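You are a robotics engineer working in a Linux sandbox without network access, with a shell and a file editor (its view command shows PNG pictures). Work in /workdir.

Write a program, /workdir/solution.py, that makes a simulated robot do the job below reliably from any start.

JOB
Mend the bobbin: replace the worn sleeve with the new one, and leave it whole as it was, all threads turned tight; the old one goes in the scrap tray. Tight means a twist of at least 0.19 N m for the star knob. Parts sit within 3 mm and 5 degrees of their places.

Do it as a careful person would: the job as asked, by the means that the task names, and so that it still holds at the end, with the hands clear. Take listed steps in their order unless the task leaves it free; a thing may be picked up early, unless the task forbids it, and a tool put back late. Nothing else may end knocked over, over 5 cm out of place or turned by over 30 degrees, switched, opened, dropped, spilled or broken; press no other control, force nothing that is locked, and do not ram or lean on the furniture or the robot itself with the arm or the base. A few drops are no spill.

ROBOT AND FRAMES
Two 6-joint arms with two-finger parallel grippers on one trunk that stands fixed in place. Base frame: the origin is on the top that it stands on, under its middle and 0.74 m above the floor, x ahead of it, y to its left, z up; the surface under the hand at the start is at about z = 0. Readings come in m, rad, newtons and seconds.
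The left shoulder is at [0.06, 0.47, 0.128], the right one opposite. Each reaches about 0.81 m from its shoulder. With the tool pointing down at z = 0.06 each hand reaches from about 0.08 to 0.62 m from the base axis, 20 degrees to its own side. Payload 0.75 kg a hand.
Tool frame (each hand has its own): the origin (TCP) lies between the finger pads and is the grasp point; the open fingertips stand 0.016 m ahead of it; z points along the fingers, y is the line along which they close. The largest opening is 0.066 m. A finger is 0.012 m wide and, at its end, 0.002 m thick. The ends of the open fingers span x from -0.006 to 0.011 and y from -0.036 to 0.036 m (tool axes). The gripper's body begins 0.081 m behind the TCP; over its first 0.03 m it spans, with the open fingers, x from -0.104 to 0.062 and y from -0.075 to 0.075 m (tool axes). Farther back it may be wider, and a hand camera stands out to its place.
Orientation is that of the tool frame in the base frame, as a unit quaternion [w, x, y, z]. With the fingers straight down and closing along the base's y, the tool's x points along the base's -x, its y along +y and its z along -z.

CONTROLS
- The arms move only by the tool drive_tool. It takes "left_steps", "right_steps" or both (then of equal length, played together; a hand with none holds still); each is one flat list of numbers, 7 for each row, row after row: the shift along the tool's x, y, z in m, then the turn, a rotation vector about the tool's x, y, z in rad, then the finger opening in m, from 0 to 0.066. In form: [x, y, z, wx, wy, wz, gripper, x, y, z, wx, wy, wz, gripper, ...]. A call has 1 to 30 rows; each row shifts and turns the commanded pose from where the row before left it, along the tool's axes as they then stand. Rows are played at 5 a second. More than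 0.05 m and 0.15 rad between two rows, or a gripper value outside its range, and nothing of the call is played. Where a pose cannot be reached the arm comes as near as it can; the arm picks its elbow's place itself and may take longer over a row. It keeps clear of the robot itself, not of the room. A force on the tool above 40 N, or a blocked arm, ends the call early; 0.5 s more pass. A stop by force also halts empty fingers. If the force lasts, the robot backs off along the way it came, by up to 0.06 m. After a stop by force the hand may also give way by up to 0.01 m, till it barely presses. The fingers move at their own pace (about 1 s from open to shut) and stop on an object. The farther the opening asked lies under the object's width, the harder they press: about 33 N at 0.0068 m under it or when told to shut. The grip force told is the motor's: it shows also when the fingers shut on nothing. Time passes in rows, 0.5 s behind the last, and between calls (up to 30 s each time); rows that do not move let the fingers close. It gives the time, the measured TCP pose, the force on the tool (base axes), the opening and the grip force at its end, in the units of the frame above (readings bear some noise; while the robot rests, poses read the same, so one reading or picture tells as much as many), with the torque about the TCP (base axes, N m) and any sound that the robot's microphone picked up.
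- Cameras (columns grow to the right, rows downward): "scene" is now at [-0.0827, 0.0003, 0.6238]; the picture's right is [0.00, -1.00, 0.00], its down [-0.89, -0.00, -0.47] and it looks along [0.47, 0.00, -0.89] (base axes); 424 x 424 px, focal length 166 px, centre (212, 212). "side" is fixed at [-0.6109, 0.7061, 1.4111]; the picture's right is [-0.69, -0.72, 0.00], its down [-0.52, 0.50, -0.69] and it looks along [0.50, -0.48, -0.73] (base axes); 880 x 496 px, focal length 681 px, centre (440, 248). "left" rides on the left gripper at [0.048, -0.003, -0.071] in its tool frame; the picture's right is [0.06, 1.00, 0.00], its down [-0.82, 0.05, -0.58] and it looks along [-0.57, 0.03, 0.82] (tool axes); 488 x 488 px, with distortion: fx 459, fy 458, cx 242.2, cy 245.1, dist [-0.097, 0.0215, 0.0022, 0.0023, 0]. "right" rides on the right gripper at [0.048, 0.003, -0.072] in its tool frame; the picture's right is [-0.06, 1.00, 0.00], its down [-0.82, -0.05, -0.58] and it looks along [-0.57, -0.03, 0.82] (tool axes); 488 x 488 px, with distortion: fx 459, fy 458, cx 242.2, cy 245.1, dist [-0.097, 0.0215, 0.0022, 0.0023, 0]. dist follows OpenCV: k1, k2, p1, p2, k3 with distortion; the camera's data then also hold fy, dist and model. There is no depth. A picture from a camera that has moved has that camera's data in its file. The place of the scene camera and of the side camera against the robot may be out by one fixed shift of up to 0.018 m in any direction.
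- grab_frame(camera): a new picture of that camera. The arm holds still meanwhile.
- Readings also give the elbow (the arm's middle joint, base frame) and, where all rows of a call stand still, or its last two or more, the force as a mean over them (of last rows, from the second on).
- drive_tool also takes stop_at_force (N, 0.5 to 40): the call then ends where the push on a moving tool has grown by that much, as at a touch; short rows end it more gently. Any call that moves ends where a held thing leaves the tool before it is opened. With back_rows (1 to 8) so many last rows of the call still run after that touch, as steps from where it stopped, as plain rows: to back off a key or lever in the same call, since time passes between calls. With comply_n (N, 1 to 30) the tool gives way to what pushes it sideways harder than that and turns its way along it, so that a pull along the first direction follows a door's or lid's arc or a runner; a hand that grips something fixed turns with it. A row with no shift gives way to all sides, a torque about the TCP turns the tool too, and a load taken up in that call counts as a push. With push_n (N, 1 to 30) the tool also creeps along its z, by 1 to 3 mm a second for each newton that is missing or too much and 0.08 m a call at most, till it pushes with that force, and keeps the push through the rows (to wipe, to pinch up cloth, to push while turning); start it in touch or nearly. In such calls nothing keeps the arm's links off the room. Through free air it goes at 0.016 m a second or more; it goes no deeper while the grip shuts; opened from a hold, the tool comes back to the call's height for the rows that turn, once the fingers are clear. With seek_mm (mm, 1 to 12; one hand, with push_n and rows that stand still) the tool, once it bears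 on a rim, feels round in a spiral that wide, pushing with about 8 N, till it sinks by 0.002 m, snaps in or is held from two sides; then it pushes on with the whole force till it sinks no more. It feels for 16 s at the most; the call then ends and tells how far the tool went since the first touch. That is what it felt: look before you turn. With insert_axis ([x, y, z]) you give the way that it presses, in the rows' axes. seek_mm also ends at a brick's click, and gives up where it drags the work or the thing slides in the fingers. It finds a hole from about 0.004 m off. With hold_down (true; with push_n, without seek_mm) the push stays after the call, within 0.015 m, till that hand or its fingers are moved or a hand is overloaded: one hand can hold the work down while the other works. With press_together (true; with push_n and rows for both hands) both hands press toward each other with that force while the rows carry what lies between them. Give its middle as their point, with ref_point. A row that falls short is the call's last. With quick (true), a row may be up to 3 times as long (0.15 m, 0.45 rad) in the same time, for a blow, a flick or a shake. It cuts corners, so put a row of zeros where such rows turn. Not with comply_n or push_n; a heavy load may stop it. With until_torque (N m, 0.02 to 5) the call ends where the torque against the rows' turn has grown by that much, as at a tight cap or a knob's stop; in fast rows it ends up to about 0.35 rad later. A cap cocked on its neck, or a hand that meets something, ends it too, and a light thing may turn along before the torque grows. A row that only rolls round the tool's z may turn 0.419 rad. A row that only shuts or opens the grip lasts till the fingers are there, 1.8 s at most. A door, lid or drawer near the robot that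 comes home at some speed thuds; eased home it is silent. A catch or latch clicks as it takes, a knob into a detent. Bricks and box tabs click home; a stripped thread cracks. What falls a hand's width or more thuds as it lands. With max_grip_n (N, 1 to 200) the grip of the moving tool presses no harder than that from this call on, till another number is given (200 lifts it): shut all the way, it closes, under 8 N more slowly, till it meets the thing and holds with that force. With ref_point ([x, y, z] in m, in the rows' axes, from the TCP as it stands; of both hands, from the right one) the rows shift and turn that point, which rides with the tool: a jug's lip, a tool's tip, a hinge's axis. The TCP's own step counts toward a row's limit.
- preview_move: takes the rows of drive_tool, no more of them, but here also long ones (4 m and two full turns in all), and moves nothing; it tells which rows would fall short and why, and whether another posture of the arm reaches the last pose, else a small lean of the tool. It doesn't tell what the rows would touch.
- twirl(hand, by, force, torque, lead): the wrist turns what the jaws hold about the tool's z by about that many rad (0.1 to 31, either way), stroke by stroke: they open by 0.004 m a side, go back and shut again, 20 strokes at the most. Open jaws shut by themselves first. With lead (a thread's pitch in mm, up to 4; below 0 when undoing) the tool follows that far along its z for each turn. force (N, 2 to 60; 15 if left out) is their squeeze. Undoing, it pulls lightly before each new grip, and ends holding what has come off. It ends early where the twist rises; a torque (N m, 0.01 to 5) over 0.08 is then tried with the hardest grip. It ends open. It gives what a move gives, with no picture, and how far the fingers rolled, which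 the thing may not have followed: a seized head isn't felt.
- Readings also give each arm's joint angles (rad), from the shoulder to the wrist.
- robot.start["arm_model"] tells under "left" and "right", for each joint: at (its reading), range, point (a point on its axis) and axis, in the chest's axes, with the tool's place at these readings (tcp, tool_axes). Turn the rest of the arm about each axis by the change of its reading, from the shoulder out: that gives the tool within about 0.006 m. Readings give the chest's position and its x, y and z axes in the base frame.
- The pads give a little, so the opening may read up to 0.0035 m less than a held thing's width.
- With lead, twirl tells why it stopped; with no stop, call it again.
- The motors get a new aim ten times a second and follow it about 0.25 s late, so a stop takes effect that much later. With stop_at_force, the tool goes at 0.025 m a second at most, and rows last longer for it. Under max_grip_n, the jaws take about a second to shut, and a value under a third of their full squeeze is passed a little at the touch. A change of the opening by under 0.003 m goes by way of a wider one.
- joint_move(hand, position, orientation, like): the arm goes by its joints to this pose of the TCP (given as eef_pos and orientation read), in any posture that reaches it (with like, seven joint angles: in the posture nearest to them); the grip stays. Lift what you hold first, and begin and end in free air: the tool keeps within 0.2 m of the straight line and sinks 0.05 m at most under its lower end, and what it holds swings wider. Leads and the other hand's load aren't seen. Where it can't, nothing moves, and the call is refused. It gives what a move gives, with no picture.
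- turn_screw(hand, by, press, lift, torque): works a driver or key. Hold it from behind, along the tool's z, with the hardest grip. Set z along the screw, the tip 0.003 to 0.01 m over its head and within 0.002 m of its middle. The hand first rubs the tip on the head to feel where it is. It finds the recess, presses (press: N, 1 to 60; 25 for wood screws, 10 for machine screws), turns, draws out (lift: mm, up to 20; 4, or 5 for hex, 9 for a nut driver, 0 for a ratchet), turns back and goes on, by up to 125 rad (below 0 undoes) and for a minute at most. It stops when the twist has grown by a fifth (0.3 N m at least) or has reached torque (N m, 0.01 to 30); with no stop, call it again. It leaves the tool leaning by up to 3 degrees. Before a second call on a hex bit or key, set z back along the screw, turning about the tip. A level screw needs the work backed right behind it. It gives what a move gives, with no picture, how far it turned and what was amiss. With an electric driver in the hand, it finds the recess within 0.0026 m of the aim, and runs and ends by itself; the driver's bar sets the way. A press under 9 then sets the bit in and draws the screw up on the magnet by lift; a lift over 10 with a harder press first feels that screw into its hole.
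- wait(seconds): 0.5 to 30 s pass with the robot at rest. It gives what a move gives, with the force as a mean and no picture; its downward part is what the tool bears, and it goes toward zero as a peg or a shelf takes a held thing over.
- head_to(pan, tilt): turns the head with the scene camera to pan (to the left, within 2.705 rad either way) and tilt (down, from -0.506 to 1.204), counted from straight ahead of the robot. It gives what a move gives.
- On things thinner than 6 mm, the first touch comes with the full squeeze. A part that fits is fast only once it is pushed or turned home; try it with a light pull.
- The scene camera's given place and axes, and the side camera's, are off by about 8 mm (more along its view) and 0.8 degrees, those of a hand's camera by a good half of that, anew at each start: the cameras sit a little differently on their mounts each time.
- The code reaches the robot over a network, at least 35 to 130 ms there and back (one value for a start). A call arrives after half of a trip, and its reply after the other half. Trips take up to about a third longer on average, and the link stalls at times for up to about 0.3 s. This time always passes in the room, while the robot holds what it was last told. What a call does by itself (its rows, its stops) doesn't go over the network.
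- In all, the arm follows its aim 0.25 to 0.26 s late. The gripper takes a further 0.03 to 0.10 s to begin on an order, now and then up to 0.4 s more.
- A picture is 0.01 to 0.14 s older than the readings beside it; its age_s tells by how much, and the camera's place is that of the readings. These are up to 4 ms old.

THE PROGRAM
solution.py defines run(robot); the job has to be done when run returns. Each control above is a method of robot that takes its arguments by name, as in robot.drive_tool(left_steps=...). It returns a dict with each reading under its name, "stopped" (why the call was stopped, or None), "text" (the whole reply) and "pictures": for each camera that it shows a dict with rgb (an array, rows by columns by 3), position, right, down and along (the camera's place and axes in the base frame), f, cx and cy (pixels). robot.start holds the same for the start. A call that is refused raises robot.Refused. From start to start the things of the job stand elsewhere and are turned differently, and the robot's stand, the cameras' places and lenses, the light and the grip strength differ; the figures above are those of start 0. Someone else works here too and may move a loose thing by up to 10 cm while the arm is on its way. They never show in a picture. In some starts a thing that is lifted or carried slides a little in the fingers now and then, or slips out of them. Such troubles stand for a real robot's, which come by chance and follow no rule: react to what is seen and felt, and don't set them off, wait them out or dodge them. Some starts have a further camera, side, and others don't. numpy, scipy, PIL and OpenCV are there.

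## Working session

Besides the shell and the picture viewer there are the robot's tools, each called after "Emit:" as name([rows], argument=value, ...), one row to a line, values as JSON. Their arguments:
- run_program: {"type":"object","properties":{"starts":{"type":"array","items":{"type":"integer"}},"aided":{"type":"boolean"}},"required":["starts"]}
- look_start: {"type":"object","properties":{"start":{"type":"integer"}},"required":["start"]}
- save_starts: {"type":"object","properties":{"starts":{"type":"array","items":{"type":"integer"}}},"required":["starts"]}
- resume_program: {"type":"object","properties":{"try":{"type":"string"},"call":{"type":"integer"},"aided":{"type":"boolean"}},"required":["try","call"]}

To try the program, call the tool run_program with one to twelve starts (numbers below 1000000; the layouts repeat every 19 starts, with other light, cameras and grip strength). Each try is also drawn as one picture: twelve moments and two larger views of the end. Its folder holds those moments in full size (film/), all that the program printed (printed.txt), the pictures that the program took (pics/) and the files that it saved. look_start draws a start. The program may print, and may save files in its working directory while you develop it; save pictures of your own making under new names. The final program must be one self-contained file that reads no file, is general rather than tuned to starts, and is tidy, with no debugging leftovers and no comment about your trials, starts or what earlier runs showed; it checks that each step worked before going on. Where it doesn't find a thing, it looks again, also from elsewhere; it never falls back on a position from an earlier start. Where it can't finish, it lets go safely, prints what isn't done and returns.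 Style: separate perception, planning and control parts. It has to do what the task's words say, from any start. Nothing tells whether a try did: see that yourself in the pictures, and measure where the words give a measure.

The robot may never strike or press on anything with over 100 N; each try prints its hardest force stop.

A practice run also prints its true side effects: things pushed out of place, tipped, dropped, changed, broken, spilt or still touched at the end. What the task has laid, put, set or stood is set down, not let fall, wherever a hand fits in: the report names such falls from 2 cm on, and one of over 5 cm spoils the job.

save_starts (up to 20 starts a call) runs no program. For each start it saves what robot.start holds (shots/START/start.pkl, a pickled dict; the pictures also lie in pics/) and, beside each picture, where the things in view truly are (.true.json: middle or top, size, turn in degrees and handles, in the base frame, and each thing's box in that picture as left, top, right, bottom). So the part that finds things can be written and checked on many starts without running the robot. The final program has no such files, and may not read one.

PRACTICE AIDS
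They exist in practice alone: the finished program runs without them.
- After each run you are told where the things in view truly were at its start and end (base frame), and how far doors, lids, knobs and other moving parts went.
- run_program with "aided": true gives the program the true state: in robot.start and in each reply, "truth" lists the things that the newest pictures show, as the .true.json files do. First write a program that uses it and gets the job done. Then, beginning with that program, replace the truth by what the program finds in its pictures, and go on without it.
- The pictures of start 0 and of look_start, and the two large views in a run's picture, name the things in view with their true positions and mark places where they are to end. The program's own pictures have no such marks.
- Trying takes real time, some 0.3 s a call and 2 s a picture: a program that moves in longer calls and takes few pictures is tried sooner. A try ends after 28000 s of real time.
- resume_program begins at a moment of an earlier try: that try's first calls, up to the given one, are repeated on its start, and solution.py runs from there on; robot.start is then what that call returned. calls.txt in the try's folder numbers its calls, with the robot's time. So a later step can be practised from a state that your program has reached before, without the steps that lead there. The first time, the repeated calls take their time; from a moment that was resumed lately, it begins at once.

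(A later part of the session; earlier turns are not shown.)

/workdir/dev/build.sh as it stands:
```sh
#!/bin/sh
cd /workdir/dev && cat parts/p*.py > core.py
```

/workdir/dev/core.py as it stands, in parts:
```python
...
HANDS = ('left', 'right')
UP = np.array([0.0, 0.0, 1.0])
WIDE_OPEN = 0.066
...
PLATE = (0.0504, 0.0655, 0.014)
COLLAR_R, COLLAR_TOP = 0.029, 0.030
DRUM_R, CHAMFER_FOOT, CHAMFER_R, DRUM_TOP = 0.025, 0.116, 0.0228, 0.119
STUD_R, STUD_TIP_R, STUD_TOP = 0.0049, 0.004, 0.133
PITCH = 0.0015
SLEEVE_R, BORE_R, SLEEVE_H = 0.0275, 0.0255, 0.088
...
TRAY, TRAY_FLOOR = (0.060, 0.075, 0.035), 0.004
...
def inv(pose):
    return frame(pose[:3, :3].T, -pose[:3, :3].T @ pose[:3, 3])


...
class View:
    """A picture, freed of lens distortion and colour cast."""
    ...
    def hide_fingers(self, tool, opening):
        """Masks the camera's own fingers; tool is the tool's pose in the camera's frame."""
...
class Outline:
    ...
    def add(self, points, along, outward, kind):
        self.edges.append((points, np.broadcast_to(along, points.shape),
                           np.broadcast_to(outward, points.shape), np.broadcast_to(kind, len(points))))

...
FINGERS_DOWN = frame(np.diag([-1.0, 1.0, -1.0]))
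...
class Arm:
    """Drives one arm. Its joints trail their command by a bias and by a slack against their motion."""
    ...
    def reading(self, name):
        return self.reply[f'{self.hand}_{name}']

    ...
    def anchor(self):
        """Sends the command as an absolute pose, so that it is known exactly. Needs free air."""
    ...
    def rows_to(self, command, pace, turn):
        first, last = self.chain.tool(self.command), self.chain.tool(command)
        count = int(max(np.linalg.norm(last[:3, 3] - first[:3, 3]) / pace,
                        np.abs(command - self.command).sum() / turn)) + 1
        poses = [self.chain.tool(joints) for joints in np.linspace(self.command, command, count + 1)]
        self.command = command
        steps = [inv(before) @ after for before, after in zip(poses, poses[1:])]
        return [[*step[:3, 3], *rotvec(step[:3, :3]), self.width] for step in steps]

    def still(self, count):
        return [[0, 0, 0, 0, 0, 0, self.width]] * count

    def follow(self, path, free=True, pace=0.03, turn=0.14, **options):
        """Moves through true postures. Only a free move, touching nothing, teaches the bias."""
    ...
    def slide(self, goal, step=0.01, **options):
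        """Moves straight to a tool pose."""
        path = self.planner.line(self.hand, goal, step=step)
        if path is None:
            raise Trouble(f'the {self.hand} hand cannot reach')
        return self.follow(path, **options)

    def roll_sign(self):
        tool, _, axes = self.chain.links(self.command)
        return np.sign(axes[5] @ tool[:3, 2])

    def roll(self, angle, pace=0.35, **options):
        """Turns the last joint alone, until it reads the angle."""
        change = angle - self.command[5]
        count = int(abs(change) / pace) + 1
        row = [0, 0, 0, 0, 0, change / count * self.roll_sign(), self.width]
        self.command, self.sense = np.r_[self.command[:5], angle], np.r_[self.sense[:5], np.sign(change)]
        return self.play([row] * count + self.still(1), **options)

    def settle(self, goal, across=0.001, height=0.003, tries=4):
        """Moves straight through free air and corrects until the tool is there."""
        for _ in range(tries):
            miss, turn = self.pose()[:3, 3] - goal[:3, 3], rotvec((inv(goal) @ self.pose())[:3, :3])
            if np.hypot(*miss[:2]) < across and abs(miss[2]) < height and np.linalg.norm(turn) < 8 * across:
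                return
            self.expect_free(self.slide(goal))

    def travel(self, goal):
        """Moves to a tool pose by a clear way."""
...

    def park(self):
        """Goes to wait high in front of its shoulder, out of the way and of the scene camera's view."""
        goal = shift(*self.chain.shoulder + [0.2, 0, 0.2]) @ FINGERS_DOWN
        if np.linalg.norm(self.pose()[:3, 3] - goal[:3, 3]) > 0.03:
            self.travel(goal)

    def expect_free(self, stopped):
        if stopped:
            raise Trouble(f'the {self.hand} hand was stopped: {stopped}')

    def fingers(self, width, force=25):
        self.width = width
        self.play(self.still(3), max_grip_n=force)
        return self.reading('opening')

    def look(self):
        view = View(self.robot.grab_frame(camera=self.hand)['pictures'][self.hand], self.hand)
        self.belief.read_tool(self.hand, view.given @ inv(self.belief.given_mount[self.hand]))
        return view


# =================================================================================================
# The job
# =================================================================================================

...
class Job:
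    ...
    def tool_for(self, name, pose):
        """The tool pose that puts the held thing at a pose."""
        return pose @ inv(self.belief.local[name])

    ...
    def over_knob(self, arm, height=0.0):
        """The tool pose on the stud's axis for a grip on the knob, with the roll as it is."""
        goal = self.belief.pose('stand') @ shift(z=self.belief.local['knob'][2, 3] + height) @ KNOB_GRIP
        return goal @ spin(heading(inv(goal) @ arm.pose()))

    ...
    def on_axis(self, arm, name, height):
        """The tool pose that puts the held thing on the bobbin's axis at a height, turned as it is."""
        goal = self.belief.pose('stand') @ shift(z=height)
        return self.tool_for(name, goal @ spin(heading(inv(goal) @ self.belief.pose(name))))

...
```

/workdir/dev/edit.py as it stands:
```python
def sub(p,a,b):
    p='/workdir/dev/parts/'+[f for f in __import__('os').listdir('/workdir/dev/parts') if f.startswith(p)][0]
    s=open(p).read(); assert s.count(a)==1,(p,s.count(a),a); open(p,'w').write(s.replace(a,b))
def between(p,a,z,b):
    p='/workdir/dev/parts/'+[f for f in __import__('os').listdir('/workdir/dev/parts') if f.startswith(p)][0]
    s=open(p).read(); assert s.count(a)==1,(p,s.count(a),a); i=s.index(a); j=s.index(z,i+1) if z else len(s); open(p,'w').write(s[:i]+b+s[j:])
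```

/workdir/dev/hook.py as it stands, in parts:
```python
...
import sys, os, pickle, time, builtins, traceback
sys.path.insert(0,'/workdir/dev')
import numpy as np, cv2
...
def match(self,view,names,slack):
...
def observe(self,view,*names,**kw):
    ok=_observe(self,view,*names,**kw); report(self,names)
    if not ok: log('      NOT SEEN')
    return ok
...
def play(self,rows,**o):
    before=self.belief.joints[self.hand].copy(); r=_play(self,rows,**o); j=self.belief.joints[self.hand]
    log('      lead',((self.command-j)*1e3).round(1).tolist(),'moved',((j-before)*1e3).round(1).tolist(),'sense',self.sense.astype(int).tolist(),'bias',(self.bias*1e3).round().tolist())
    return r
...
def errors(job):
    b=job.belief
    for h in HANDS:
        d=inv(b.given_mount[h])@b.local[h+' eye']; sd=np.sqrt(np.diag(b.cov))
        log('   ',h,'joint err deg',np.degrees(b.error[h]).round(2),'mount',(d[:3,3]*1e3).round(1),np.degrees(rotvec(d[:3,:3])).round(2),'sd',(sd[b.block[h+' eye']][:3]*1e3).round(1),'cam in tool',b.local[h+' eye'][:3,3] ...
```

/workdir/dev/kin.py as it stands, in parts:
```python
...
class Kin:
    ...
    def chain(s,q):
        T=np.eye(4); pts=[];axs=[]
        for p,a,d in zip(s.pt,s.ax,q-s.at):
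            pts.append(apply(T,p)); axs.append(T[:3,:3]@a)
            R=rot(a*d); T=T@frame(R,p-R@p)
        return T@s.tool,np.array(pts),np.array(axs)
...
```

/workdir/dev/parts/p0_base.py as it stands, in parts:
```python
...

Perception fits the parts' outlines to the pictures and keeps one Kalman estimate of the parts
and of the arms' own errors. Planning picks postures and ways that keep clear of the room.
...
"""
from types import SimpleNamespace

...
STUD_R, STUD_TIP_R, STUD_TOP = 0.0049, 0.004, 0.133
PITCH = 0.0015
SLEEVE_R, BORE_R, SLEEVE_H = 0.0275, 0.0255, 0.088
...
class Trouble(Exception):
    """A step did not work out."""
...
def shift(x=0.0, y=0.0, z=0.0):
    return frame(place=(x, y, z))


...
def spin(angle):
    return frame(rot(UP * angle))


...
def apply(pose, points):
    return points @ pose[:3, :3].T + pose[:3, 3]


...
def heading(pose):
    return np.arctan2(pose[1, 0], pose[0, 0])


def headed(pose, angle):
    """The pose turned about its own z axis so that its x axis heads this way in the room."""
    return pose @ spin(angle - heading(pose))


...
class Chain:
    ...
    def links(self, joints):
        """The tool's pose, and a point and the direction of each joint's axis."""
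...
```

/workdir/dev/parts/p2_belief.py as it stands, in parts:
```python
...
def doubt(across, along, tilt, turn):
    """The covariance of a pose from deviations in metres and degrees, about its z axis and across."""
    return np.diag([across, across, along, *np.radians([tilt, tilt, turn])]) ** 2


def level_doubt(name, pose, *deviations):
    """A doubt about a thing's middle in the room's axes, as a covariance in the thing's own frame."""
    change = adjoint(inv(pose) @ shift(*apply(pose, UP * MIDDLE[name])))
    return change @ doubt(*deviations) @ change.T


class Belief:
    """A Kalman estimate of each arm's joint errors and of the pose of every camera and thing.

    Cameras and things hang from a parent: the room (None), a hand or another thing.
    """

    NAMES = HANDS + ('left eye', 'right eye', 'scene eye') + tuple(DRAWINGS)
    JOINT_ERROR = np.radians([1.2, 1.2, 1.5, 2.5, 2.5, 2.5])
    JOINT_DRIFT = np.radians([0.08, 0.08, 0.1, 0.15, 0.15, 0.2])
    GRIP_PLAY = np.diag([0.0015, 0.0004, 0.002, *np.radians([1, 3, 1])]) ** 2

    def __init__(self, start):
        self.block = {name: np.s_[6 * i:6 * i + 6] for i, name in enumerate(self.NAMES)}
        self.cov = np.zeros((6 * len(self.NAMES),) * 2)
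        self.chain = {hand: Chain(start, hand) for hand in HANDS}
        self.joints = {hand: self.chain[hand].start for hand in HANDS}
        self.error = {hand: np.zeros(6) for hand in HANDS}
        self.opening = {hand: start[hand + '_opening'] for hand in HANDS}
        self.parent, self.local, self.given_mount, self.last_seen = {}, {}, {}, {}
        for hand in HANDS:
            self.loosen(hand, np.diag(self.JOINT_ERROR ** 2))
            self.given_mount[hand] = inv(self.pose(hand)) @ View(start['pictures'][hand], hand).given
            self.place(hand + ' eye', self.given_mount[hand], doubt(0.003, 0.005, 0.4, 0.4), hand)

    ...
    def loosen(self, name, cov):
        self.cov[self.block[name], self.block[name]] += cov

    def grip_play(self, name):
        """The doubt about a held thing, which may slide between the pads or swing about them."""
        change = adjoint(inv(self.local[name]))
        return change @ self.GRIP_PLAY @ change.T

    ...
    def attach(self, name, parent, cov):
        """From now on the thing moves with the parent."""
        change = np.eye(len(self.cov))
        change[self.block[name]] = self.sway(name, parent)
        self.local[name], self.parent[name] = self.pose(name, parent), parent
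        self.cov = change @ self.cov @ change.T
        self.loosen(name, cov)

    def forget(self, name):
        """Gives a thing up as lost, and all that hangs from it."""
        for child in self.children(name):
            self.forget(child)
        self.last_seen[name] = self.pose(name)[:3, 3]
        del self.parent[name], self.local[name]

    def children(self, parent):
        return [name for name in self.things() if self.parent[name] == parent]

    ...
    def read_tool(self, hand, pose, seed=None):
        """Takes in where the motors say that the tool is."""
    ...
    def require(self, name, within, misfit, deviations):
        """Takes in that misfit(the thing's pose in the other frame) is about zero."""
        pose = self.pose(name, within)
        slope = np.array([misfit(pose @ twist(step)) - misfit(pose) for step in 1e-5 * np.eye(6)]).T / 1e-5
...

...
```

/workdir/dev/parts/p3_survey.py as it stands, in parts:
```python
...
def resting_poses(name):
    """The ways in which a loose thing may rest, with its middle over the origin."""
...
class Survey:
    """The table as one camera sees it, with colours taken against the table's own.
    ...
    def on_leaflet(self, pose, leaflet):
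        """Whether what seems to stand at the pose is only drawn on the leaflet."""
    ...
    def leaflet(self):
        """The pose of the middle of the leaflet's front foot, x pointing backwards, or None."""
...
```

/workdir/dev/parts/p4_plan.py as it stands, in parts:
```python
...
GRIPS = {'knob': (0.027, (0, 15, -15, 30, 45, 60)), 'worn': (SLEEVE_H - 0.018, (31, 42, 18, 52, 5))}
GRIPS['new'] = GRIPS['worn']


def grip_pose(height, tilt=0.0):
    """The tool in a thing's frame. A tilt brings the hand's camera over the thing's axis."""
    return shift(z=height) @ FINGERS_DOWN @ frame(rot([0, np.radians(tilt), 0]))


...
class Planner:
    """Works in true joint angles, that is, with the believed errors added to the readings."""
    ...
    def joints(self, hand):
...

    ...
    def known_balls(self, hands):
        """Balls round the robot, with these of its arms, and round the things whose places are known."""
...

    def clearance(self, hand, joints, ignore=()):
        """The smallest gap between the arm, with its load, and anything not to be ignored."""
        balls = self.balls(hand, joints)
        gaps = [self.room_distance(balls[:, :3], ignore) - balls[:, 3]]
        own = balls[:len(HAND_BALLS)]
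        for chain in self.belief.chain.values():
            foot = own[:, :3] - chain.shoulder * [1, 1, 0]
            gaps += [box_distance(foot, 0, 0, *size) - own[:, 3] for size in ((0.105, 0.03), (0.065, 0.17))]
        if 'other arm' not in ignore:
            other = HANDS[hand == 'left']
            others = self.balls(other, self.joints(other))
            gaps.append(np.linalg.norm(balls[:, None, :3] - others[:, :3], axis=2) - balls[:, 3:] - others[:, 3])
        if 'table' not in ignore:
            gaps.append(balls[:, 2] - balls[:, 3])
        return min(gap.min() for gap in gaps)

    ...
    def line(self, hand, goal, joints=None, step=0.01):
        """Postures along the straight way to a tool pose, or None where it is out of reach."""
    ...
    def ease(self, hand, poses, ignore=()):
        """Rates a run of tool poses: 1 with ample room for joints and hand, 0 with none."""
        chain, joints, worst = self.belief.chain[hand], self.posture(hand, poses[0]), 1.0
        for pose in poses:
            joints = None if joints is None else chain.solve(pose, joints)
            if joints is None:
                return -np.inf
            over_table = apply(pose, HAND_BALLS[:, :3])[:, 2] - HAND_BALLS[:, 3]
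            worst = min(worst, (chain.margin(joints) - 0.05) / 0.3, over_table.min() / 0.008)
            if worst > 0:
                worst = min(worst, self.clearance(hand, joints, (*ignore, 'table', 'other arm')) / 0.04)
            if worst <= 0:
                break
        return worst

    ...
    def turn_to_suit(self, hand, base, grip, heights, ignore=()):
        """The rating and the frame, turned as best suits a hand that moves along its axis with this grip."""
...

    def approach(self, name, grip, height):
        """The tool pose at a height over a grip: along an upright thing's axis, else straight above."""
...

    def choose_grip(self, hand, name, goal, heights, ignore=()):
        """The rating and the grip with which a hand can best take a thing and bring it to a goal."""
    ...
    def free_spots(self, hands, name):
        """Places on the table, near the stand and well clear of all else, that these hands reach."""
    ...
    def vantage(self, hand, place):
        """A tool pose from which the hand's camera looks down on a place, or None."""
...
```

```bash
cd /workdir; cat > dev/ex.py <<'E'
import sys; sys.path.insert(0,'/workdir/dev')
from edit import *
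between('p5','    def roll_sign(self):','    def settle(','''    def roll_sign(self):
        tool, _, axes = self.chain.links(self.command)
        return np.sign(axes[5] @ tool[:3, 2])

    def rolled(self):
        """The last joint's angle, counted about the tool's z axis."""
        return self.belief.joints[self.hand][5] * self.roll_sign()

    def roll(self, angle, pace=0.35, **options):
        """Turns the last joint alone, to an angle counted about the tool's z axis."""
        sign = self.roll_sign()
        change = angle - self.command[5] * sign
        count = int(abs(change) / pace) + 1
        self.command[5], self.sense[5] = angle * sign, np.sign(change) * sign
        return self.play([[0, 0, 0, 0, 0, change / count, self.width]] * count + self.still(2), **options)

    def twist(self):
        """The torque with which the hand turns about its z axis."""
        return -np.dot(self.reading('ft_torque'), self.pose()[:3, 2])

''')
sub('p5',"        self.command = command\n","        self.command = command.copy()\n")
between('p5','    def park(self):','    def expect_free','''    def rise(self, height):
        """Moves straight up, if there is reach for it, so that the tool is at least this high."""
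        path = self.planner.line(self.hand, shift(z=max(0.0, height - self.pose()[2, 3])) @ self.pose())
        if path and self.pose()[2, 3] < height - 0.01:
            self.expect_free(self.follow(path, pace=0.02))

    def park(self):
        """Goes to wait high in front of its shoulder, out of the way and of the scene camera's view."""
        goal = shift(*self.chain.shoulder + [0.2, 0, 0.2]) @ FINGERS_DOWN
        if np.linalg.norm(self.pose()[:3, 3] - goal[:3, 3]) > 0.04:
            self.travel(goal)

''')
sub('p5','''        if joints is None:
            raise Trouble(f'the {self.hand} hand cannot reach')
        self.expect_free(self.follow(self.planner.route''','''        if joints is None:
            raise Trouble(f'the {self.hand} hand cannot reach')
        self.expect_free(self.follow(self.planner.route''')
sub('p5','''        self.belief.read_tool(self.hand, view.given @ inv(self.belief.given_mount[self.hand]))
        return view
''','''        self.belief.read_tool(self.hand, view.given @ inv(self.belief.given_mount[self.hand]))
        return view

    def load(self):
        """The name of what the hand holds, or None."""
        return next(iter(self.belief.children(self.hand)), None)
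''')
E
python3 dev/ex.py
cat > dev/parts/p6_job.py <<'E'
# =================================================================================================
# Skills: looking for things and handling them
# =================================================================================================

class Scout:
    """Takes the cameras to where they can see, and finds what is lost."""

    SCENE_SLACK = doubt(0.002, 0.002, 1, 1)

    def __init__(self, robot, belief, planner, arms):
        self.robot, self.belief, self.planner, self.arms = robot, belief, planner, arms
        self.studied = set()

    def nearest_arms(self, place):
        return sorted(self.arms.values(), key=lambda arm: np.linalg.norm(arm.chain.shoulder - place))

    def travel(self, arm, goal):
        """Only one arm works at a time."""
        self.arms[HANDS[arm.hand == 'left']].park()
        arm.travel(goal)

    def bobbin(self):
        return ['stand'] + self.belief.children('stand')

    def scene(self):
        view = View(self.robot.grab_frame(camera='scene')['pictures']['scene'], 'scene')
        return Survey(view, self.belief.pose('scene eye'), self.planner.known_balls(HANDS))

    def see(self, arm, name):
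        """Corrects a thing's pose from the hand's camera. A loose thing that is not there is lost."""
        if name == 'stand' or self.belief.parent[name] == 'stand':
            self.belief.loosen('stand', doubt(4e-4, 1e-5, 0.02, 0.4))
            if not self.belief.observe(arm.look(), *self.bobbin(), jump=doubt(0.004, 0.002, 0.5, 2)):
                raise Trouble('the bobbin does not look as expected')
            return
        pose = self.belief.pose(name)
        self.belief.loosen(name, level_doubt(name, pose, 5e-4, 1e-5, 0.02, 3))
        if not self.belief.observe(arm.look(), name, jump=level_doubt(name, pose, 0.01, 0.001, 0.5, 15)):
            self.belief.forget(name)
            raise Trouble(f'the {TITLE[name]} is not where it was')

    def beside_bobbin(self, arm, turn, height):
        """Takes the hand's camera to where it sees the bobbin from above and from one side."""
        stand = self.belief.pose('stand')
        away = stand[:3, 3] - arm.chain.shoulder
        poses = [headed(stand, np.arctan2(away[1], away[0]) + turn + aside) @ shift(x=-0.03) @ grip_pose(height, tilt)
                 for tilt in (0, 15, -15) for aside in (0, 0.5, -0.5)]
        pose = next((pose for pose in poses if self.planner.ease(arm.hand, [pose]) > 0.3), None)
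        if pose is not None:
            self.travel(arm, pose)
        return pose is not None

    def study_bobbin(self, arm):
        """Looks at the bobbin from three sides, once for each arm. That also shows up the arm's errors."""
        if arm.hand not in self.studied:
            for turn, height in ((0, 0.215), (2, 0.2), (-2, 0.2)):
                if self.beside_bobbin(arm, turn, height):
                    self.see(arm, 'stand')
            self.studied.add(arm.hand)

    def suppose(self, name, pose, spread):
        """Puts a thing into the belief. The bobbin is whole when it is first found."""
        self.belief.place(name, pose, level_doubt(name, pose, *spread))
        if name == 'stand':
            self.mount('worn', COLLAR_TOP, 3e-4)
            self.mount('knob', DRUM_TOP, 5e-4, 0, 15)

    def mount(self, name, height, height_doubt, angle=0.0, angle_doubt=1):
        """Takes a thing to sit on the bobbin's axis."""
        self.belief.place(name, shift(z=height) @ spin(angle), doubt(3e-4, height_doubt, 0.2, angle_doubt), 'stand')

    def guesses(self, survey, name):
        """Where a thing may be, the nearest to where it was last seen first."""
        poses = [pose for pose in survey.guesses(name) if not survey.on_leaflet(pose, self.planner.leaflet)]
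        if name in self.belief.last_seen:
            poses.sort(key=lambda pose: np.linalg.norm(pose[:2, 3] - self.belief.last_seen[name][:2]))
        return poses[:4]

    def spot(self, survey, name):
        """Takes a thing to stand upright where the scene camera sees it."""
        for pose in self.guesses(survey, name):
            self.suppose(name, pose, (0.02, 0.0007, 0.15, 5))
            if self.belief.observe(survey.view, name, least=0.3, slack=self.SCENE_SLACK):
                return True
            self.belief.forget(name, note=False)
        return False

    def identify(self, view, name, guess):
        """Tries each way in which the thing may rest near a guess, and keeps the one that fits best."""
        trials = []
        for rest in resting_poses(name):
            pose = guess @ shift(z=self.planner.floor(guess[:3, 3])) @ rest
            self.suppose(name, pose, (0.012, 0.002, 2, 12))
            fit = self.belief.match(view, [name], doubt(2e-4, 2e-4, 0.1, 0.2))
            if fit and fit.support > 0.42:
                trials.append((fit.merit - 0.3 * len(fit.weight), pose))
        if trials:
            self.suppose(name, max(trials, key=lambda trial: trial[0])[1], (0.012, 0.002, 2, 12))
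            return self.belief.observe(view, name)
        self.belief.forget(name, note=False)
        return False

    def inspect(self, name, place):
        """Looks down on a place with a free hand's camera. Tells whether the thing was found."""
        for arm in self.nearest_arms(place):
            pose = None if arm.load() else self.planner.vantage(arm.hand, place)
            if pose is not None:
                self.travel(arm, pose)
                view, eye = arm.look(), arm.hand + ' eye'
                view.hide_fingers(self.belief.pose(arm.hand, eye), self.belief.opening[arm.hand])
                survey = Survey(view, self.belief.pose(eye), self.planner.known_balls(()))
                return any(self.identify(view, name, guess) for guess in self.guesses(survey, name))
        return False

    def fell_back(self, name):
        """Whether a thing that was lost over the bobbin has come to sit on it."""
        stand = self.belief.pose('stand')[:3, 3]
        if np.linalg.norm((self.belief.last_seen.get(name, stand + 1) - stand)[:2]) > 0.03:
            return False
        arm = next(arm for arm in self.nearest_arms(stand) if not arm.load())
        if not self.beside_bobbin(arm, 0, 0.25):
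            return False
        self.see(arm, 'stand')
        view = arm.look()
        for height in (THREAD_START,) if name == 'knob' else (COLLAR_TOP, 0.06, 0.09, 0.11):
            self.mount(name, height, 0.003 if name == 'knob' else 0.01, 0, 15)
            if self.belief.observe(view, name, least=0.5):
                return True
        self.belief.forget(name, note=False)
        return False

    def find(self, name):
        """Looks for a thing with the scene camera, then place by place with the hands' cameras."""
        if name not in ('stand', 'tray') and self.fell_back(name):
            return
        for arm in self.arms.values():
            arm.park()
        survey = self.scene()
        if name in ('stand', 'tray') and self.spot(survey, name):
            return
        hint = self.belief.last_seen.get(name, np.array([0.22, 0, 0]))
        grid = [np.array([x, y, 0]) for x in (0.1, 0.26, 0.42) for y in np.arange(-0.45, 0.4, 0.16)]
        places = [pose[:3, 3] for pose in self.guesses(survey, name)] + [hint]
        for place in places + sorted(grid, key=lambda point: np.linalg.norm((point - hint)[:2])):
            if self.inspect(name, place):
                return
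        raise Trouble(f'the {TITLE[name]} is nowhere to be seen')


class Handler:
    """Picks things up, carries them and sets them down."""

    # A sleeve that is squeezed goes oval and binds on the drum.
    GRIP_FORCE = {'knob': 25, 'worn': 7, 'new': 7}
    GRIP_WIDTH = {'knob': (0.033, 0.058), 'worn': (0.045, 0.059), 'new': (0.045, 0.059)}

    def __init__(self, belief, planner, arms, scout):
        self.belief, self.planner, self.arms, self.scout = belief, planner, arms, scout

    def holder(self, name):
        return self.arms.get(self.belief.parent.get(name))

    def height(self, name):
        return self.belief.pose(name, 'stand')[2, 3]

    def off_axis(self, name):
        return np.hypot(*self.belief.pose(name, 'stand')[:2, 3])

    def tool_for(self, name, pose):
        """The tool pose that puts the held thing at a pose."""
        return pose @ inv(self.belief.local[name])

    def on_axis(self, name, height):
        """The tool pose that puts the held thing on the bobbin's axis at a height, turned as it is."""
        goal = self.belief.pose('stand') @ shift(z=height)
        return self.tool_for(name, goal @ spin(heading(inv(goal) @ self.belief.pose(name))))

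    def close_on(self, arm, name):
        low, high = self.GRIP_WIDTH[name]
        if not low < arm.fingers(0, self.GRIP_FORCE[name]) < high:
            raise Trouble(f'the grip on the {TITLE[name]} failed')

    def hold(self, arm, name):
        self.belief.attach(name, arm.hand, doubt(0.001, 5e-4, 0.5, 4))
        self.check_hold(arm)

    def check_hold(self, arm):
        """Measures how the load lies in the hand, and gives it up as lost if it is gone."""
        name, view = arm.load(), arm.look()
        self.belief.loosen(name, 0.3 * self.belief.grip_play(name))
        if arm.reading('opening') > self.GRIP_WIDTH[name][0]:
            for scale in (9, 60):
                if self.belief.observe(view, name, jump=scale * self.belief.grip_play(name), least=0.3):
                    return view
        self.belief.forget(name)
        raise Trouble(f'the {TITLE[name]} slipped out of the fingers')

    def watch(self, arm):
        """Measures the load and the bobbin under it in one view."""
        name, view = arm.load(), self.check_hold(arm)
        self.belief.loosen('stand', doubt(3e-4, 1e-5, 0.02, 0.3))
        self.belief.observe(view, *self.scout.bobbin())
        overlap = DRUM_TOP - self.height(name)
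        if name != 'knob' and overlap > 0.012 and self.off_axis(name) < 0.006:
            ends = np.outer([0, min(overlap, SLEEVE_H)], UP)
            self.belief.require(name, 'stand', lambda pose: apply(pose, ends)[:, :2].ravel(), [3e-4] * 4)

    def take(self, arm, name, grip):
        """Comes down on a thing, looking on the way, grips it and lifts it."""
        on_bobbin = self.belief.parent[name] == 'stand'
        self.scout.travel(arm, self.planner.approach(name, grip, 0.075))
        self.scout.see(arm, name)
        arm.settle(self.planner.approach(name, grip, 0.045), 0.002)
        self.scout.see(arm, name)
        arm.settle(self.planner.approach(name, grip, 0.036))
        arm.settle(self.planner.approach(name, grip, 0), 0.0015)
        self.scout.see(arm, name)
        self.close_on(arm, name)
        self.hold(arm, name)
        if on_bobbin:
            self.draw_off(arm)
        else:
            arm.rise(arm.pose()[2, 3] + 0.03)
            self.check_hold(arm)

    def draw_off(self, arm):
        """Raises the load along the bobbin's axis until it is clear of the stud."""
        name = arm.load()
        for _ in range(12):
            height = self.height(name)
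            if height > STUD_TOP + 0.008 or self.off_axis(name) > 0.03:
                return
            arm.expect_free(arm.slide(self.on_axis(name, min(height + 0.025, STUD_TOP + 0.016)),
                                      free=False, pace=0.005))
            self.watch(arm)
        raise Trouble(f'the {TITLE[name]} does not come off')

    def carry(self, arm, goal, heights, ignore=()):
        """Brings the load to the first of some heights over a goal. Returns the goal as it is turned."""
        name = arm.load()
        self.draw_off(arm)
        _, goal = self.planner.turn_to_suit(arm.hand, goal, inv(self.belief.local[name]), heights, ignore)
        if goal is None:
            raise Trouble(f'the {arm.hand} hand has no room')
        self.scout.travel(arm, self.tool_for(name, goal @ shift(z=heights[0])))
        return goal

    def set_down(self, arm, spot):
        """Lowers the load on to a spot under it until the arm lags, lets go and looks at it."""
        name = arm.load()
        self.check_hold(arm)
        arm.settle(self.tool_for(name, spot @ shift(z=0.01)), 0.002, 0.002)
        self.check_hold(arm)
        for depth in (0.003, 0.007, 0.011):
            arm.slide(self.tool_for(name, spot @ shift(z=-depth)), free=False, pace=0.003)
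            self.check_hold(arm)
            if self.belief.pose(name)[2, 3] > spot[2, 3] - depth + 0.0015:
                break
        pose = self.belief.pose(name)
        self.belief.place(name, shift(*pose[:2, 3], spot[2, 3]) @ spin(heading(pose)), doubt(0.004, 7e-4, 0.3, 5))
        arm.fingers(WIDE_OPEN)
        arm.rise(arm.pose()[2, 3] + 0.06)
        self.scout.see(arm, name)

    def set_aside(self, arm, hands):
        """Leaves the load on the table where these hands reach it."""
        name = arm.load()
        for spot in self.planner.free_spots(hands, name):
            if self.planner.turn_to_suit(arm.hand, spot, inv(self.belief.local[name]), SET_DOWN)[0] > 0.3:
                return self.set_down(arm, self.carry(arm, spot, SET_DOWN))
        raise Trouble(f'there is no room for the {TITLE[name]}')

    def plan_fetch(self, name, goal, heights, ignore):
        """The arm and the grip that best take a thing to a goal, or None."""
        best = 0, None
        for arm in self.scout.nearest_arms(goal[:3, 3] / 2 + self.belief.pose(name)[:3, 3] / 2):
            rating, grip = self.planner.choose_grip(arm.hand, name, goal, heights, ignore)
            if rating > best[0] * 1.2:
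                best = rating, (arm, grip)
        return best[1]

    def fetch(self, name, target, floor, heights):
        """Gets a thing into a hand that can bring it to a target, passing it on by the table if need be."""
        goal, ignore = self.belief.pose(target) @ shift(z=floor), (target, *self.belief.children(target))
        arm = self.holder(name)
        if arm and self.planner.turn_to_suit(arm.hand, goal, inv(self.belief.local[name]), heights, ignore)[0] > 0:
            return arm
        plan = None if arm else self.plan_fetch(name, goal, heights, ignore)
        if plan is None:
            if not arm:
                plans = (self.plan_fetch(name, spot, SET_DOWN, ()) for spot in self.planner.free_spots(HANDS, name)[:3])
                arm, grip = next(filter(None, plans), (None, None))
                if not arm:
                    raise Trouble(f'no hand reaches the {TITLE[name]}')
                self.take(arm, name, grip)
            self.set_aside(arm, HANDS)
            plan = self.plan_fetch(name, goal, heights, ignore)
        if plan is None:
            raise Trouble(f'no hand can bring the {TITLE[name]} to the {TITLE[target]}')
        if target == 'stand' or self.belief.parent[name] == 'stand':
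            self.scout.study_bobbin(plan[0])
        self.take(plan[0], name, plan[1])
        return plan[0]

    def line_up(self, arm, heights):
        """Comes down over the bobbin's axis, looking and correcting at each height."""
        self.watch(arm)
        for height in heights:
            arm.settle(self.on_axis(arm.load(), height), 0.0008, 0.002)
            self.watch(arm)
        arm.settle(self.on_axis(arm.load(), heights[-1]), 0.0007, 0.003)

    def lower_to(self, arm, height, lag):
        """Lowers the load along the bobbin's axis, with no more push than the soft arm's lag gives."""
        name = arm.load()
        for _ in range(2):
            arm.expect_free(arm.slide(self.on_axis(name, height), free=False, pace=0.004))
            self.watch(arm)
            if self.height(name) < height + lag:
                return
        raise Trouble(f'the {TITLE[name]} catches on the bobbin')

    def leave_on_bobbin(self, arm):
        """Lets go of the load on the bobbin's axis, rises and looks at it."""
        name = arm.load()
        pose = self.belief.pose(name, 'stand')
        self.scout.mount(name, pose[2, 3], 0.002, heading(pose), 5)
        arm.fingers(WIDE_OPEN)
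        arm.rise(arm.pose()[2, 3] + 0.05)
        view = arm.look()
        self.belief.observe(view, *self.scout.bobbin())
        if not self.belief.observe(view, name, jump=doubt(5e-4, 0.008, 1, 15)):
            self.belief.forget(name)
            raise Trouble(f'the {TITLE[name]} did not stay on the bobbin')


class Turner:
    """Turns the knob on its stud, stroke by stroke, and watches it rise or sink."""

    GRIP = spin(np.pi / 6) @ grip_pose(GRIPS['knob'][0])
    ROLL_END = 2.8
    # The motor's torque at which the knob is tight. It includes the wrist's own friction.
    TIGHT_TWIST = 0.5

    def __init__(self, belief, planner, scout, handler):
        self.belief, self.planner, self.scout, self.handler = belief, planner, scout, handler

    def over_knob(self, arm, height=0.0):
        """The tool pose on the stud's axis for a grip on the knob, with the roll as it is."""
        goal = self.belief.pose('stand') @ shift(z=self.handler.height('knob') + height) @ self.GRIP
        return goal @ spin(heading(inv(goal) @ arm.pose()))

    def reach(self):
        """Brings the open fingers of the nearer hand round the knob."""
        arm = self.scout.nearest_arms(self.belief.pose('stand')[:3, 3])[0]
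        self.scout.study_bobbin(arm)
        self.scout.travel(arm, self.over_knob(arm, 0.05))
        self.scout.see(arm, 'knob')
        arm.settle(self.over_knob(arm, 0.035), 0.0015)
        arm.settle(self.over_knob(arm), 0.002)
        self.scout.see(arm, 'knob')
        return arm

    def grip(self, arm, side):
        """Winds the open hand back towards one end of its roll and shuts it on two opposite lobes."""
        phase = heading(self.belief.pose('knob', arm.hand) @ self.GRIP)
        spare = (side * (side * self.ROLL_END - arm.rolled() - phase)) % (np.pi / 3)
        arm.expect_free(arm.roll(side * (self.ROLL_END - spare)))
        arm.settle(self.over_knob(arm))
        self.handler.close_on(arm, 'knob')
        return arm.rolled()

    def release(self, arm, gripped_at):
        """Opens the fingers after a stroke. Returns how much the knob rose."""
        before, turned = self.belief.local['knob'], arm.rolled() - gripped_at
        arm.fingers(WIDE_OPEN)
        height = np.clip(before[2, 3] - turned / 2 / np.pi * PITCH, DRUM_TOP, THREAD_START + 0.001)
        self.scout.mount('knob', height, 0.001, heading(before) - turned, 10)
        self.scout.see(arm, 'knob')
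        return self.handler.height('knob') - before[2, 3]

    def unscrew(self):
        """Turns the knob until it rises no more, and takes it off."""
        arm = self.reach()
        for _ in range(16):
            gripped_at = self.grip(arm, 1)
            arm.roll(-self.ROLL_END)
            if self.release(arm, gripped_at) < 0.0004 and self.handler.height('knob') > THREAD_START - 0.0012:
                break
        else:
            raise Trouble('the star knob does not come loose')
        self.grip(arm, -1)
        self.handler.hold(arm, 'knob')
        self.handler.draw_off(arm)

    def tighten(self, arm):
        """One stroke: briskly while the seat is far, then in small steps. Tells whether it ended tight."""
        free_turn = (self.handler.height('knob') - DRUM_TOP - 0.001) / PITCH * 2 * np.pi
        if free_turn > 0.3:
            arm.roll(min(arm.rolled() + free_turn, self.ROLL_END), until_torque=0.35)
        angle = arm.command[5] * arm.roll_sign()
        while arm.twist() < self.TIGHT_TWIST and angle < self.ROLL_END - 0.01:
            angle = min(angle + (0.25 if arm.twist() < 0.17 else 0.05), self.ROLL_END)
            arm.expect_free(arm.roll(angle, pace=0.13))
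        return arm.twist() >= self.TIGHT_TWIST

    def screw_down(self):
        """Turns the knob down until it is tight. Tells whether it is then on its seat."""
        arm, idle = self.reach(), 0
        while idle < 4:
            gripped_at = self.grip(arm, -1)
            arm.slide(shift(z=-0.002) @ arm.pose(), free=False)
            tight = self.tighten(arm)
            idle += self.release(arm, gripped_at) > -0.0005
            if tight:
                arm.rise(arm.pose()[2, 3] + 0.04)
                self.scout.see(arm, 'knob')
                return self.handler.height('knob') < DRUM_TOP + 0.0015
        return False


# =================================================================================================
# The job
# =================================================================================================

class Job:
    """Takes the next step that the believed state calls for, until none is left."""

    def __init__(self, robot):
        self.robot = robot
        self.belief = Belief(robot.start)
        self.planner = Planner(self.belief)
        self.arms = {hand: Arm(robot, self.belief, self.planner, hand) for hand in HANDS}
        self.scout = Scout(robot, self.belief, self.planner, self.arms)
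        self.handler = Handler(self.belief, self.planner, self.arms, self.scout)
        self.turner = Turner(self.belief, self.planner, self.scout, self.handler)
        self.ready = self.tight = False

    def prepare(self):
        """Clears the view, learns where each hand's camera sits from its fingers, and surveys the table."""
        first = View(self.robot.start['pictures']['scene'], 'scene')
        self.planner.leaflet = Survey(first, self.belief.pose('scene eye')).leaflet()
        for arm in self.arms.values():
            arm.rise(0.32)
            arm.park()
            arm.anchor()
            for width in (0.012, WIDE_OPEN):
                arm.fingers(width)
                self.belief.observe(arm.look(), arm.hand, slack=doubt(5e-4, 7e-4, 0.3, 0.3))
        survey = self.scout.scene()
        self.planner.leaflet = survey.leaflet()
        for name in ('stand', 'tray', 'new'):
            self.scout.spot(survey, name)
        self.ready = True

    def put_knob_aside(self):
        arm = self.handler.holder('knob')
        self.handler.set_aside(arm, [arm.hand])

    def scrap_worn(self):
        arm = self.handler.fetch('worn', 'tray', TRAY_FLOOR, SET_DOWN)
        spot = self.handler.carry(arm, self.belief.pose('tray') @ shift(z=TRAY_FLOOR), SET_DOWN, ('tray',))
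        self.handler.check_hold(arm)
        self.scout.see(arm, 'tray')
        self.handler.set_down(arm, shift(*self.belief.pose('tray')[:2, 3], TRAY_FLOOR) @ spin(heading(spot)))
        self.scout.see(arm, 'tray')
        if (abs(self.belief.pose('worn', 'tray')[:2, 3]) > np.array(TRAY[:2]) - SLEEVE_R).any():
            raise Trouble('the worn sleeve is not in the tray')
        self.belief.attach('worn', 'tray', doubt(0.001, 1e-4, 0.1, 1))

    def bring_to_bobbin(self, name, seat):
        heights = (STUD_TOP + 0.022, seat)
        arm = self.handler.fetch(name, 'stand', 0, heights)
        self.handler.carry(arm, self.belief.pose('stand'), heights, self.scout.bobbin())
        return arm

    def fit_new(self):
        arm = self.bring_to_bobbin('new', COLLAR_TOP)
        self.handler.line_up(arm, (STUD_TOP + 0.008, DRUM_TOP + 0.005))
        for height in (DRUM_TOP - 0.011, 0.085, 0.06, 0.04):
            self.handler.lower_to(arm, height, 0.006)
        self.handler.lower_to(arm, COLLAR_TOP - 0.003, 0.006)
        self.handler.leave_on_bobbin(arm)

    def place_knob(self):
        arm = self.bring_to_bobbin('knob', THREAD_START)
        self.handler.line_up(arm, (STUD_TOP + 0.012, STUD_TOP + 0.005))
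        self.handler.lower_to(arm, THREAD_START - 0.003, 0.0055)
        self.handler.leave_on_bobbin(arm)

    def fasten_knob(self):
        self.tight = self.turner.screw_down()
        if not self.tight:
            self.turner.unscrew()
            raise Trouble('the star knob did not run down its thread')

    def undone(self):
        """The parts of the job that are still to do, each with its step."""
        parent = self.belief.parent.get
        seated = parent('new') == 'stand' and self.handler.height('new') < COLLAR_TOP + 0.002
        steps = [('survey the table', self.prepare, not self.ready)]
        steps += [(f'find the {TITLE[name]}', partial(self.scout.find, name), name not in self.belief.local)
                  for name in TITLE]
        steps += [('unscrew the star knob', self.turner.unscrew, parent('knob') == 'stand' and not seated),
                  ('put the star knob aside', self.put_knob_aside, parent('knob') in HANDS and not seated),
                  ('put the worn sleeve in the tray', self.scrap_worn, parent('worn') != 'tray'),
                  ('fit the new sleeve', self.fit_new, not seated),
                  ('put the star knob back', self.place_knob, parent('knob') != 'stand'),
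                  ('tighten the star knob', self.fasten_knob, not self.tight)]
        return [(title, step) for title, step, needed in steps if needed]

    def recover(self):
        """Finds out what the hands still hold; an empty hand opens and rises clear."""
        for arm in self.arms.values():
            with suppress(Trouble, self.robot.Refused):
                if arm.load():
                    self.handler.check_hold(arm)
            with suppress(Trouble, self.robot.Refused):
                if not arm.load():
                    arm.fingers(WIDE_OPEN)
                    arm.rise(0.2)

    def mend(self):
        troubles = Counter()
        for _ in range(60):
            if not self.undone():
                return
            title, step = self.undone()[0]
            try:
                step()
            except (Trouble, self.robot.Refused) as trouble:
                print(f'Could not {title} this time: {trouble}')
                troubles[title] += 1
                self.recover()
                if troubles[title] > (1 if title.startswith('find') else 6):
                    return

    def leave(self):
        """Sets down whatever is still held, and takes the hands clear."""
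        for arm in self.arms.values():
            with suppress(Trouble, self.robot.Refused):
                if arm.load():
                    self.handler.set_aside(arm, [arm.hand])
            with suppress(Trouble, self.robot.Refused):
                arm.park()


def run(robot):
    job = Job(robot)
    job.mend()
    job.leave()
    undone = [title for title, _ in job.undone()]
    print('Not done: ' + ', '.join(undone) + '.' if undone else 'The bobbin is mended.')
E
cat > dev/ex.py <<'E'
import sys; sys.path.insert(0,'/workdir/dev')
from edit import *
sub('p0',"from types import SimpleNamespace","from collections import Counter\nfrom contextlib import suppress\nfrom functools import partial\nfrom types import SimpleNamespace")
sub('p0',"PITCH = 0.0015","PITCH, THREAD_START = 0.0015, 0.128")
between('p2','    def forget(self','    def children(','''    def forget(self, name, note=True):
        """Gives a thing up as lost, and all that hangs from it, noting where it was."""
        for child in self.children(name):
            self.forget(child, note)
        if note:
            self.last_seen[name] = self.pose(name)[:3, 3]
        del self.parent[name], self.local[name]

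''')
sub('p2','''        for hand in HANDS:
            self.loosen(hand, np.diag(self.JOINT_ERROR''','''        self.place('scene eye', View(start['pictures']['scene'], 'scene').given, doubt(0.012, 0.015, 0.8, 0.8))
        for hand in HANDS:
            self.loosen(hand, np.diag(self.JOINT_ERROR''')
sub('p4',"GRIPS['new'] = GRIPS['worn']\n","GRIPS['new'] = GRIPS['worn']\n\n# The heights over a spot between which a thing is set down.\nSET_DOWN = (0.05, 0)\n")
sub('p4','    def clearance(self','''    def floor(self, place):
        """The height of what a thing rests on at a place."""
        for name, size, height in (('stand', CLEATS, PLATE[2]), ('tray', TRAY, TRAY_FLOOR)):
            if name in self.belief.local and (abs(apply(inv(self.belief.pose(name)), place))[:2] < size[:2]).all():
                return height
        return 0.0

    def clearance(self''')
E
python3 dev/ex.py; dev/build.sh; cat dev/hook.py | sed -n 60,110p
```

```text
        log(f'   fit {view.camera} {txt} n={len(fit.weight)} each',[round(float(fit.weight[fit.samples.owner==i].mean()),2) if (fit.samples.owner==i).any() else None for i in range(len(names))],f'|u| {np.linalg.norm(fit.u):.1f}',' '.join(f'{(r[:3]*1e3).round(1)}{np.degrees(r[3:]).round(1)}' for r in x),f'{time.time()-t0:.2f}s')
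    else: log('   fit',view.camera,txt)
    return fit
def observe(self,view,*names,**kw):
    ok=_observe(self,view,*names,**kw); report(self,names)
    if not ok: log('      NOT SEEN')
    return ok
KEEP=True
Belief.match=match; Belief.observe=observe
_play=Arm.play
def play(self,rows,**o):
    before=self.belief.joints[self.hand].copy(); r=_play(self,rows,**o); j=self.belief.joints[self.hand]
    log('      lead',((self.command-j)*1e3).round(1).tolist(),'moved',((j-before)*1e3).round(1).tolist(),'sense',self.sense.astype(int).tolist(),'bias',(self.bias*1e3).round().tolist())
    return r
Arm.play=play
def rel(job,name):
    T=job.belief.pose(name,'stand'); t=S.truth.get(NAME[name]); s=S.truth.get(NAME['stand'])
    log(f'      REL {name} bottom {(T[:3,3]*1e3).round(1)} tilt {np.degrees(T[:2,2]).round(1)}', f'| true mid {(np.array(t["centre"])-np.r_[s["centre"][:2],MID[name]])*1e3} tilt {t["tilt"]}' if t and s else '')
def save(tag):
    job=S.job; robot=job.robot
    def put(r):
        job.robot=r
        for a in job.arms.values(): a.robot=r
    put(None); pickle.dump((job,S.n,S.truth),open(f'ck_{tag}.pkl','wb')); put(robot); log(f'=== checkpoint {tag} at call {S.n}')
def begin(robot,resume=None):
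    S.f=open('log.txt','w'); S.n=0; S.k=0; S.truth={}; robot=Proxy(robot)
    if resume:
        job,S.n,S.truth=pickle.load(open(resume,'rb')); job.robot=robot
        for a in job.arms.values(): a.robot=robot
    else:
        pickle.dump(robot.start,open('start_copy.pkl','wb'))
        for t in robot.start.get('truth') or []:
            if 'centre' in t: S.truth[t['name']]=t
        job=Job(robot)
    S.job=job
    return job
def errors(job):
    b=job.belief
    for h in HANDS:
        d=inv(b.given_mount[h])@b.local[h+' eye']; sd=np.sqrt(np.diag(b.cov))
        log('   ',h,'joint err deg',np.degrees(b.error[h]).round(2),'mount',(d[:3,3]*1e3).round(1),np.degrees(rotvec(d[:3,:3])).round(2),'sd',(sd[b.block[h+' eye']][:3]*1e3).round(1),'cam in tool',b.local[h+' eye'][:3,3],'bias',(job.arms[h].bias*1e3).round())
```

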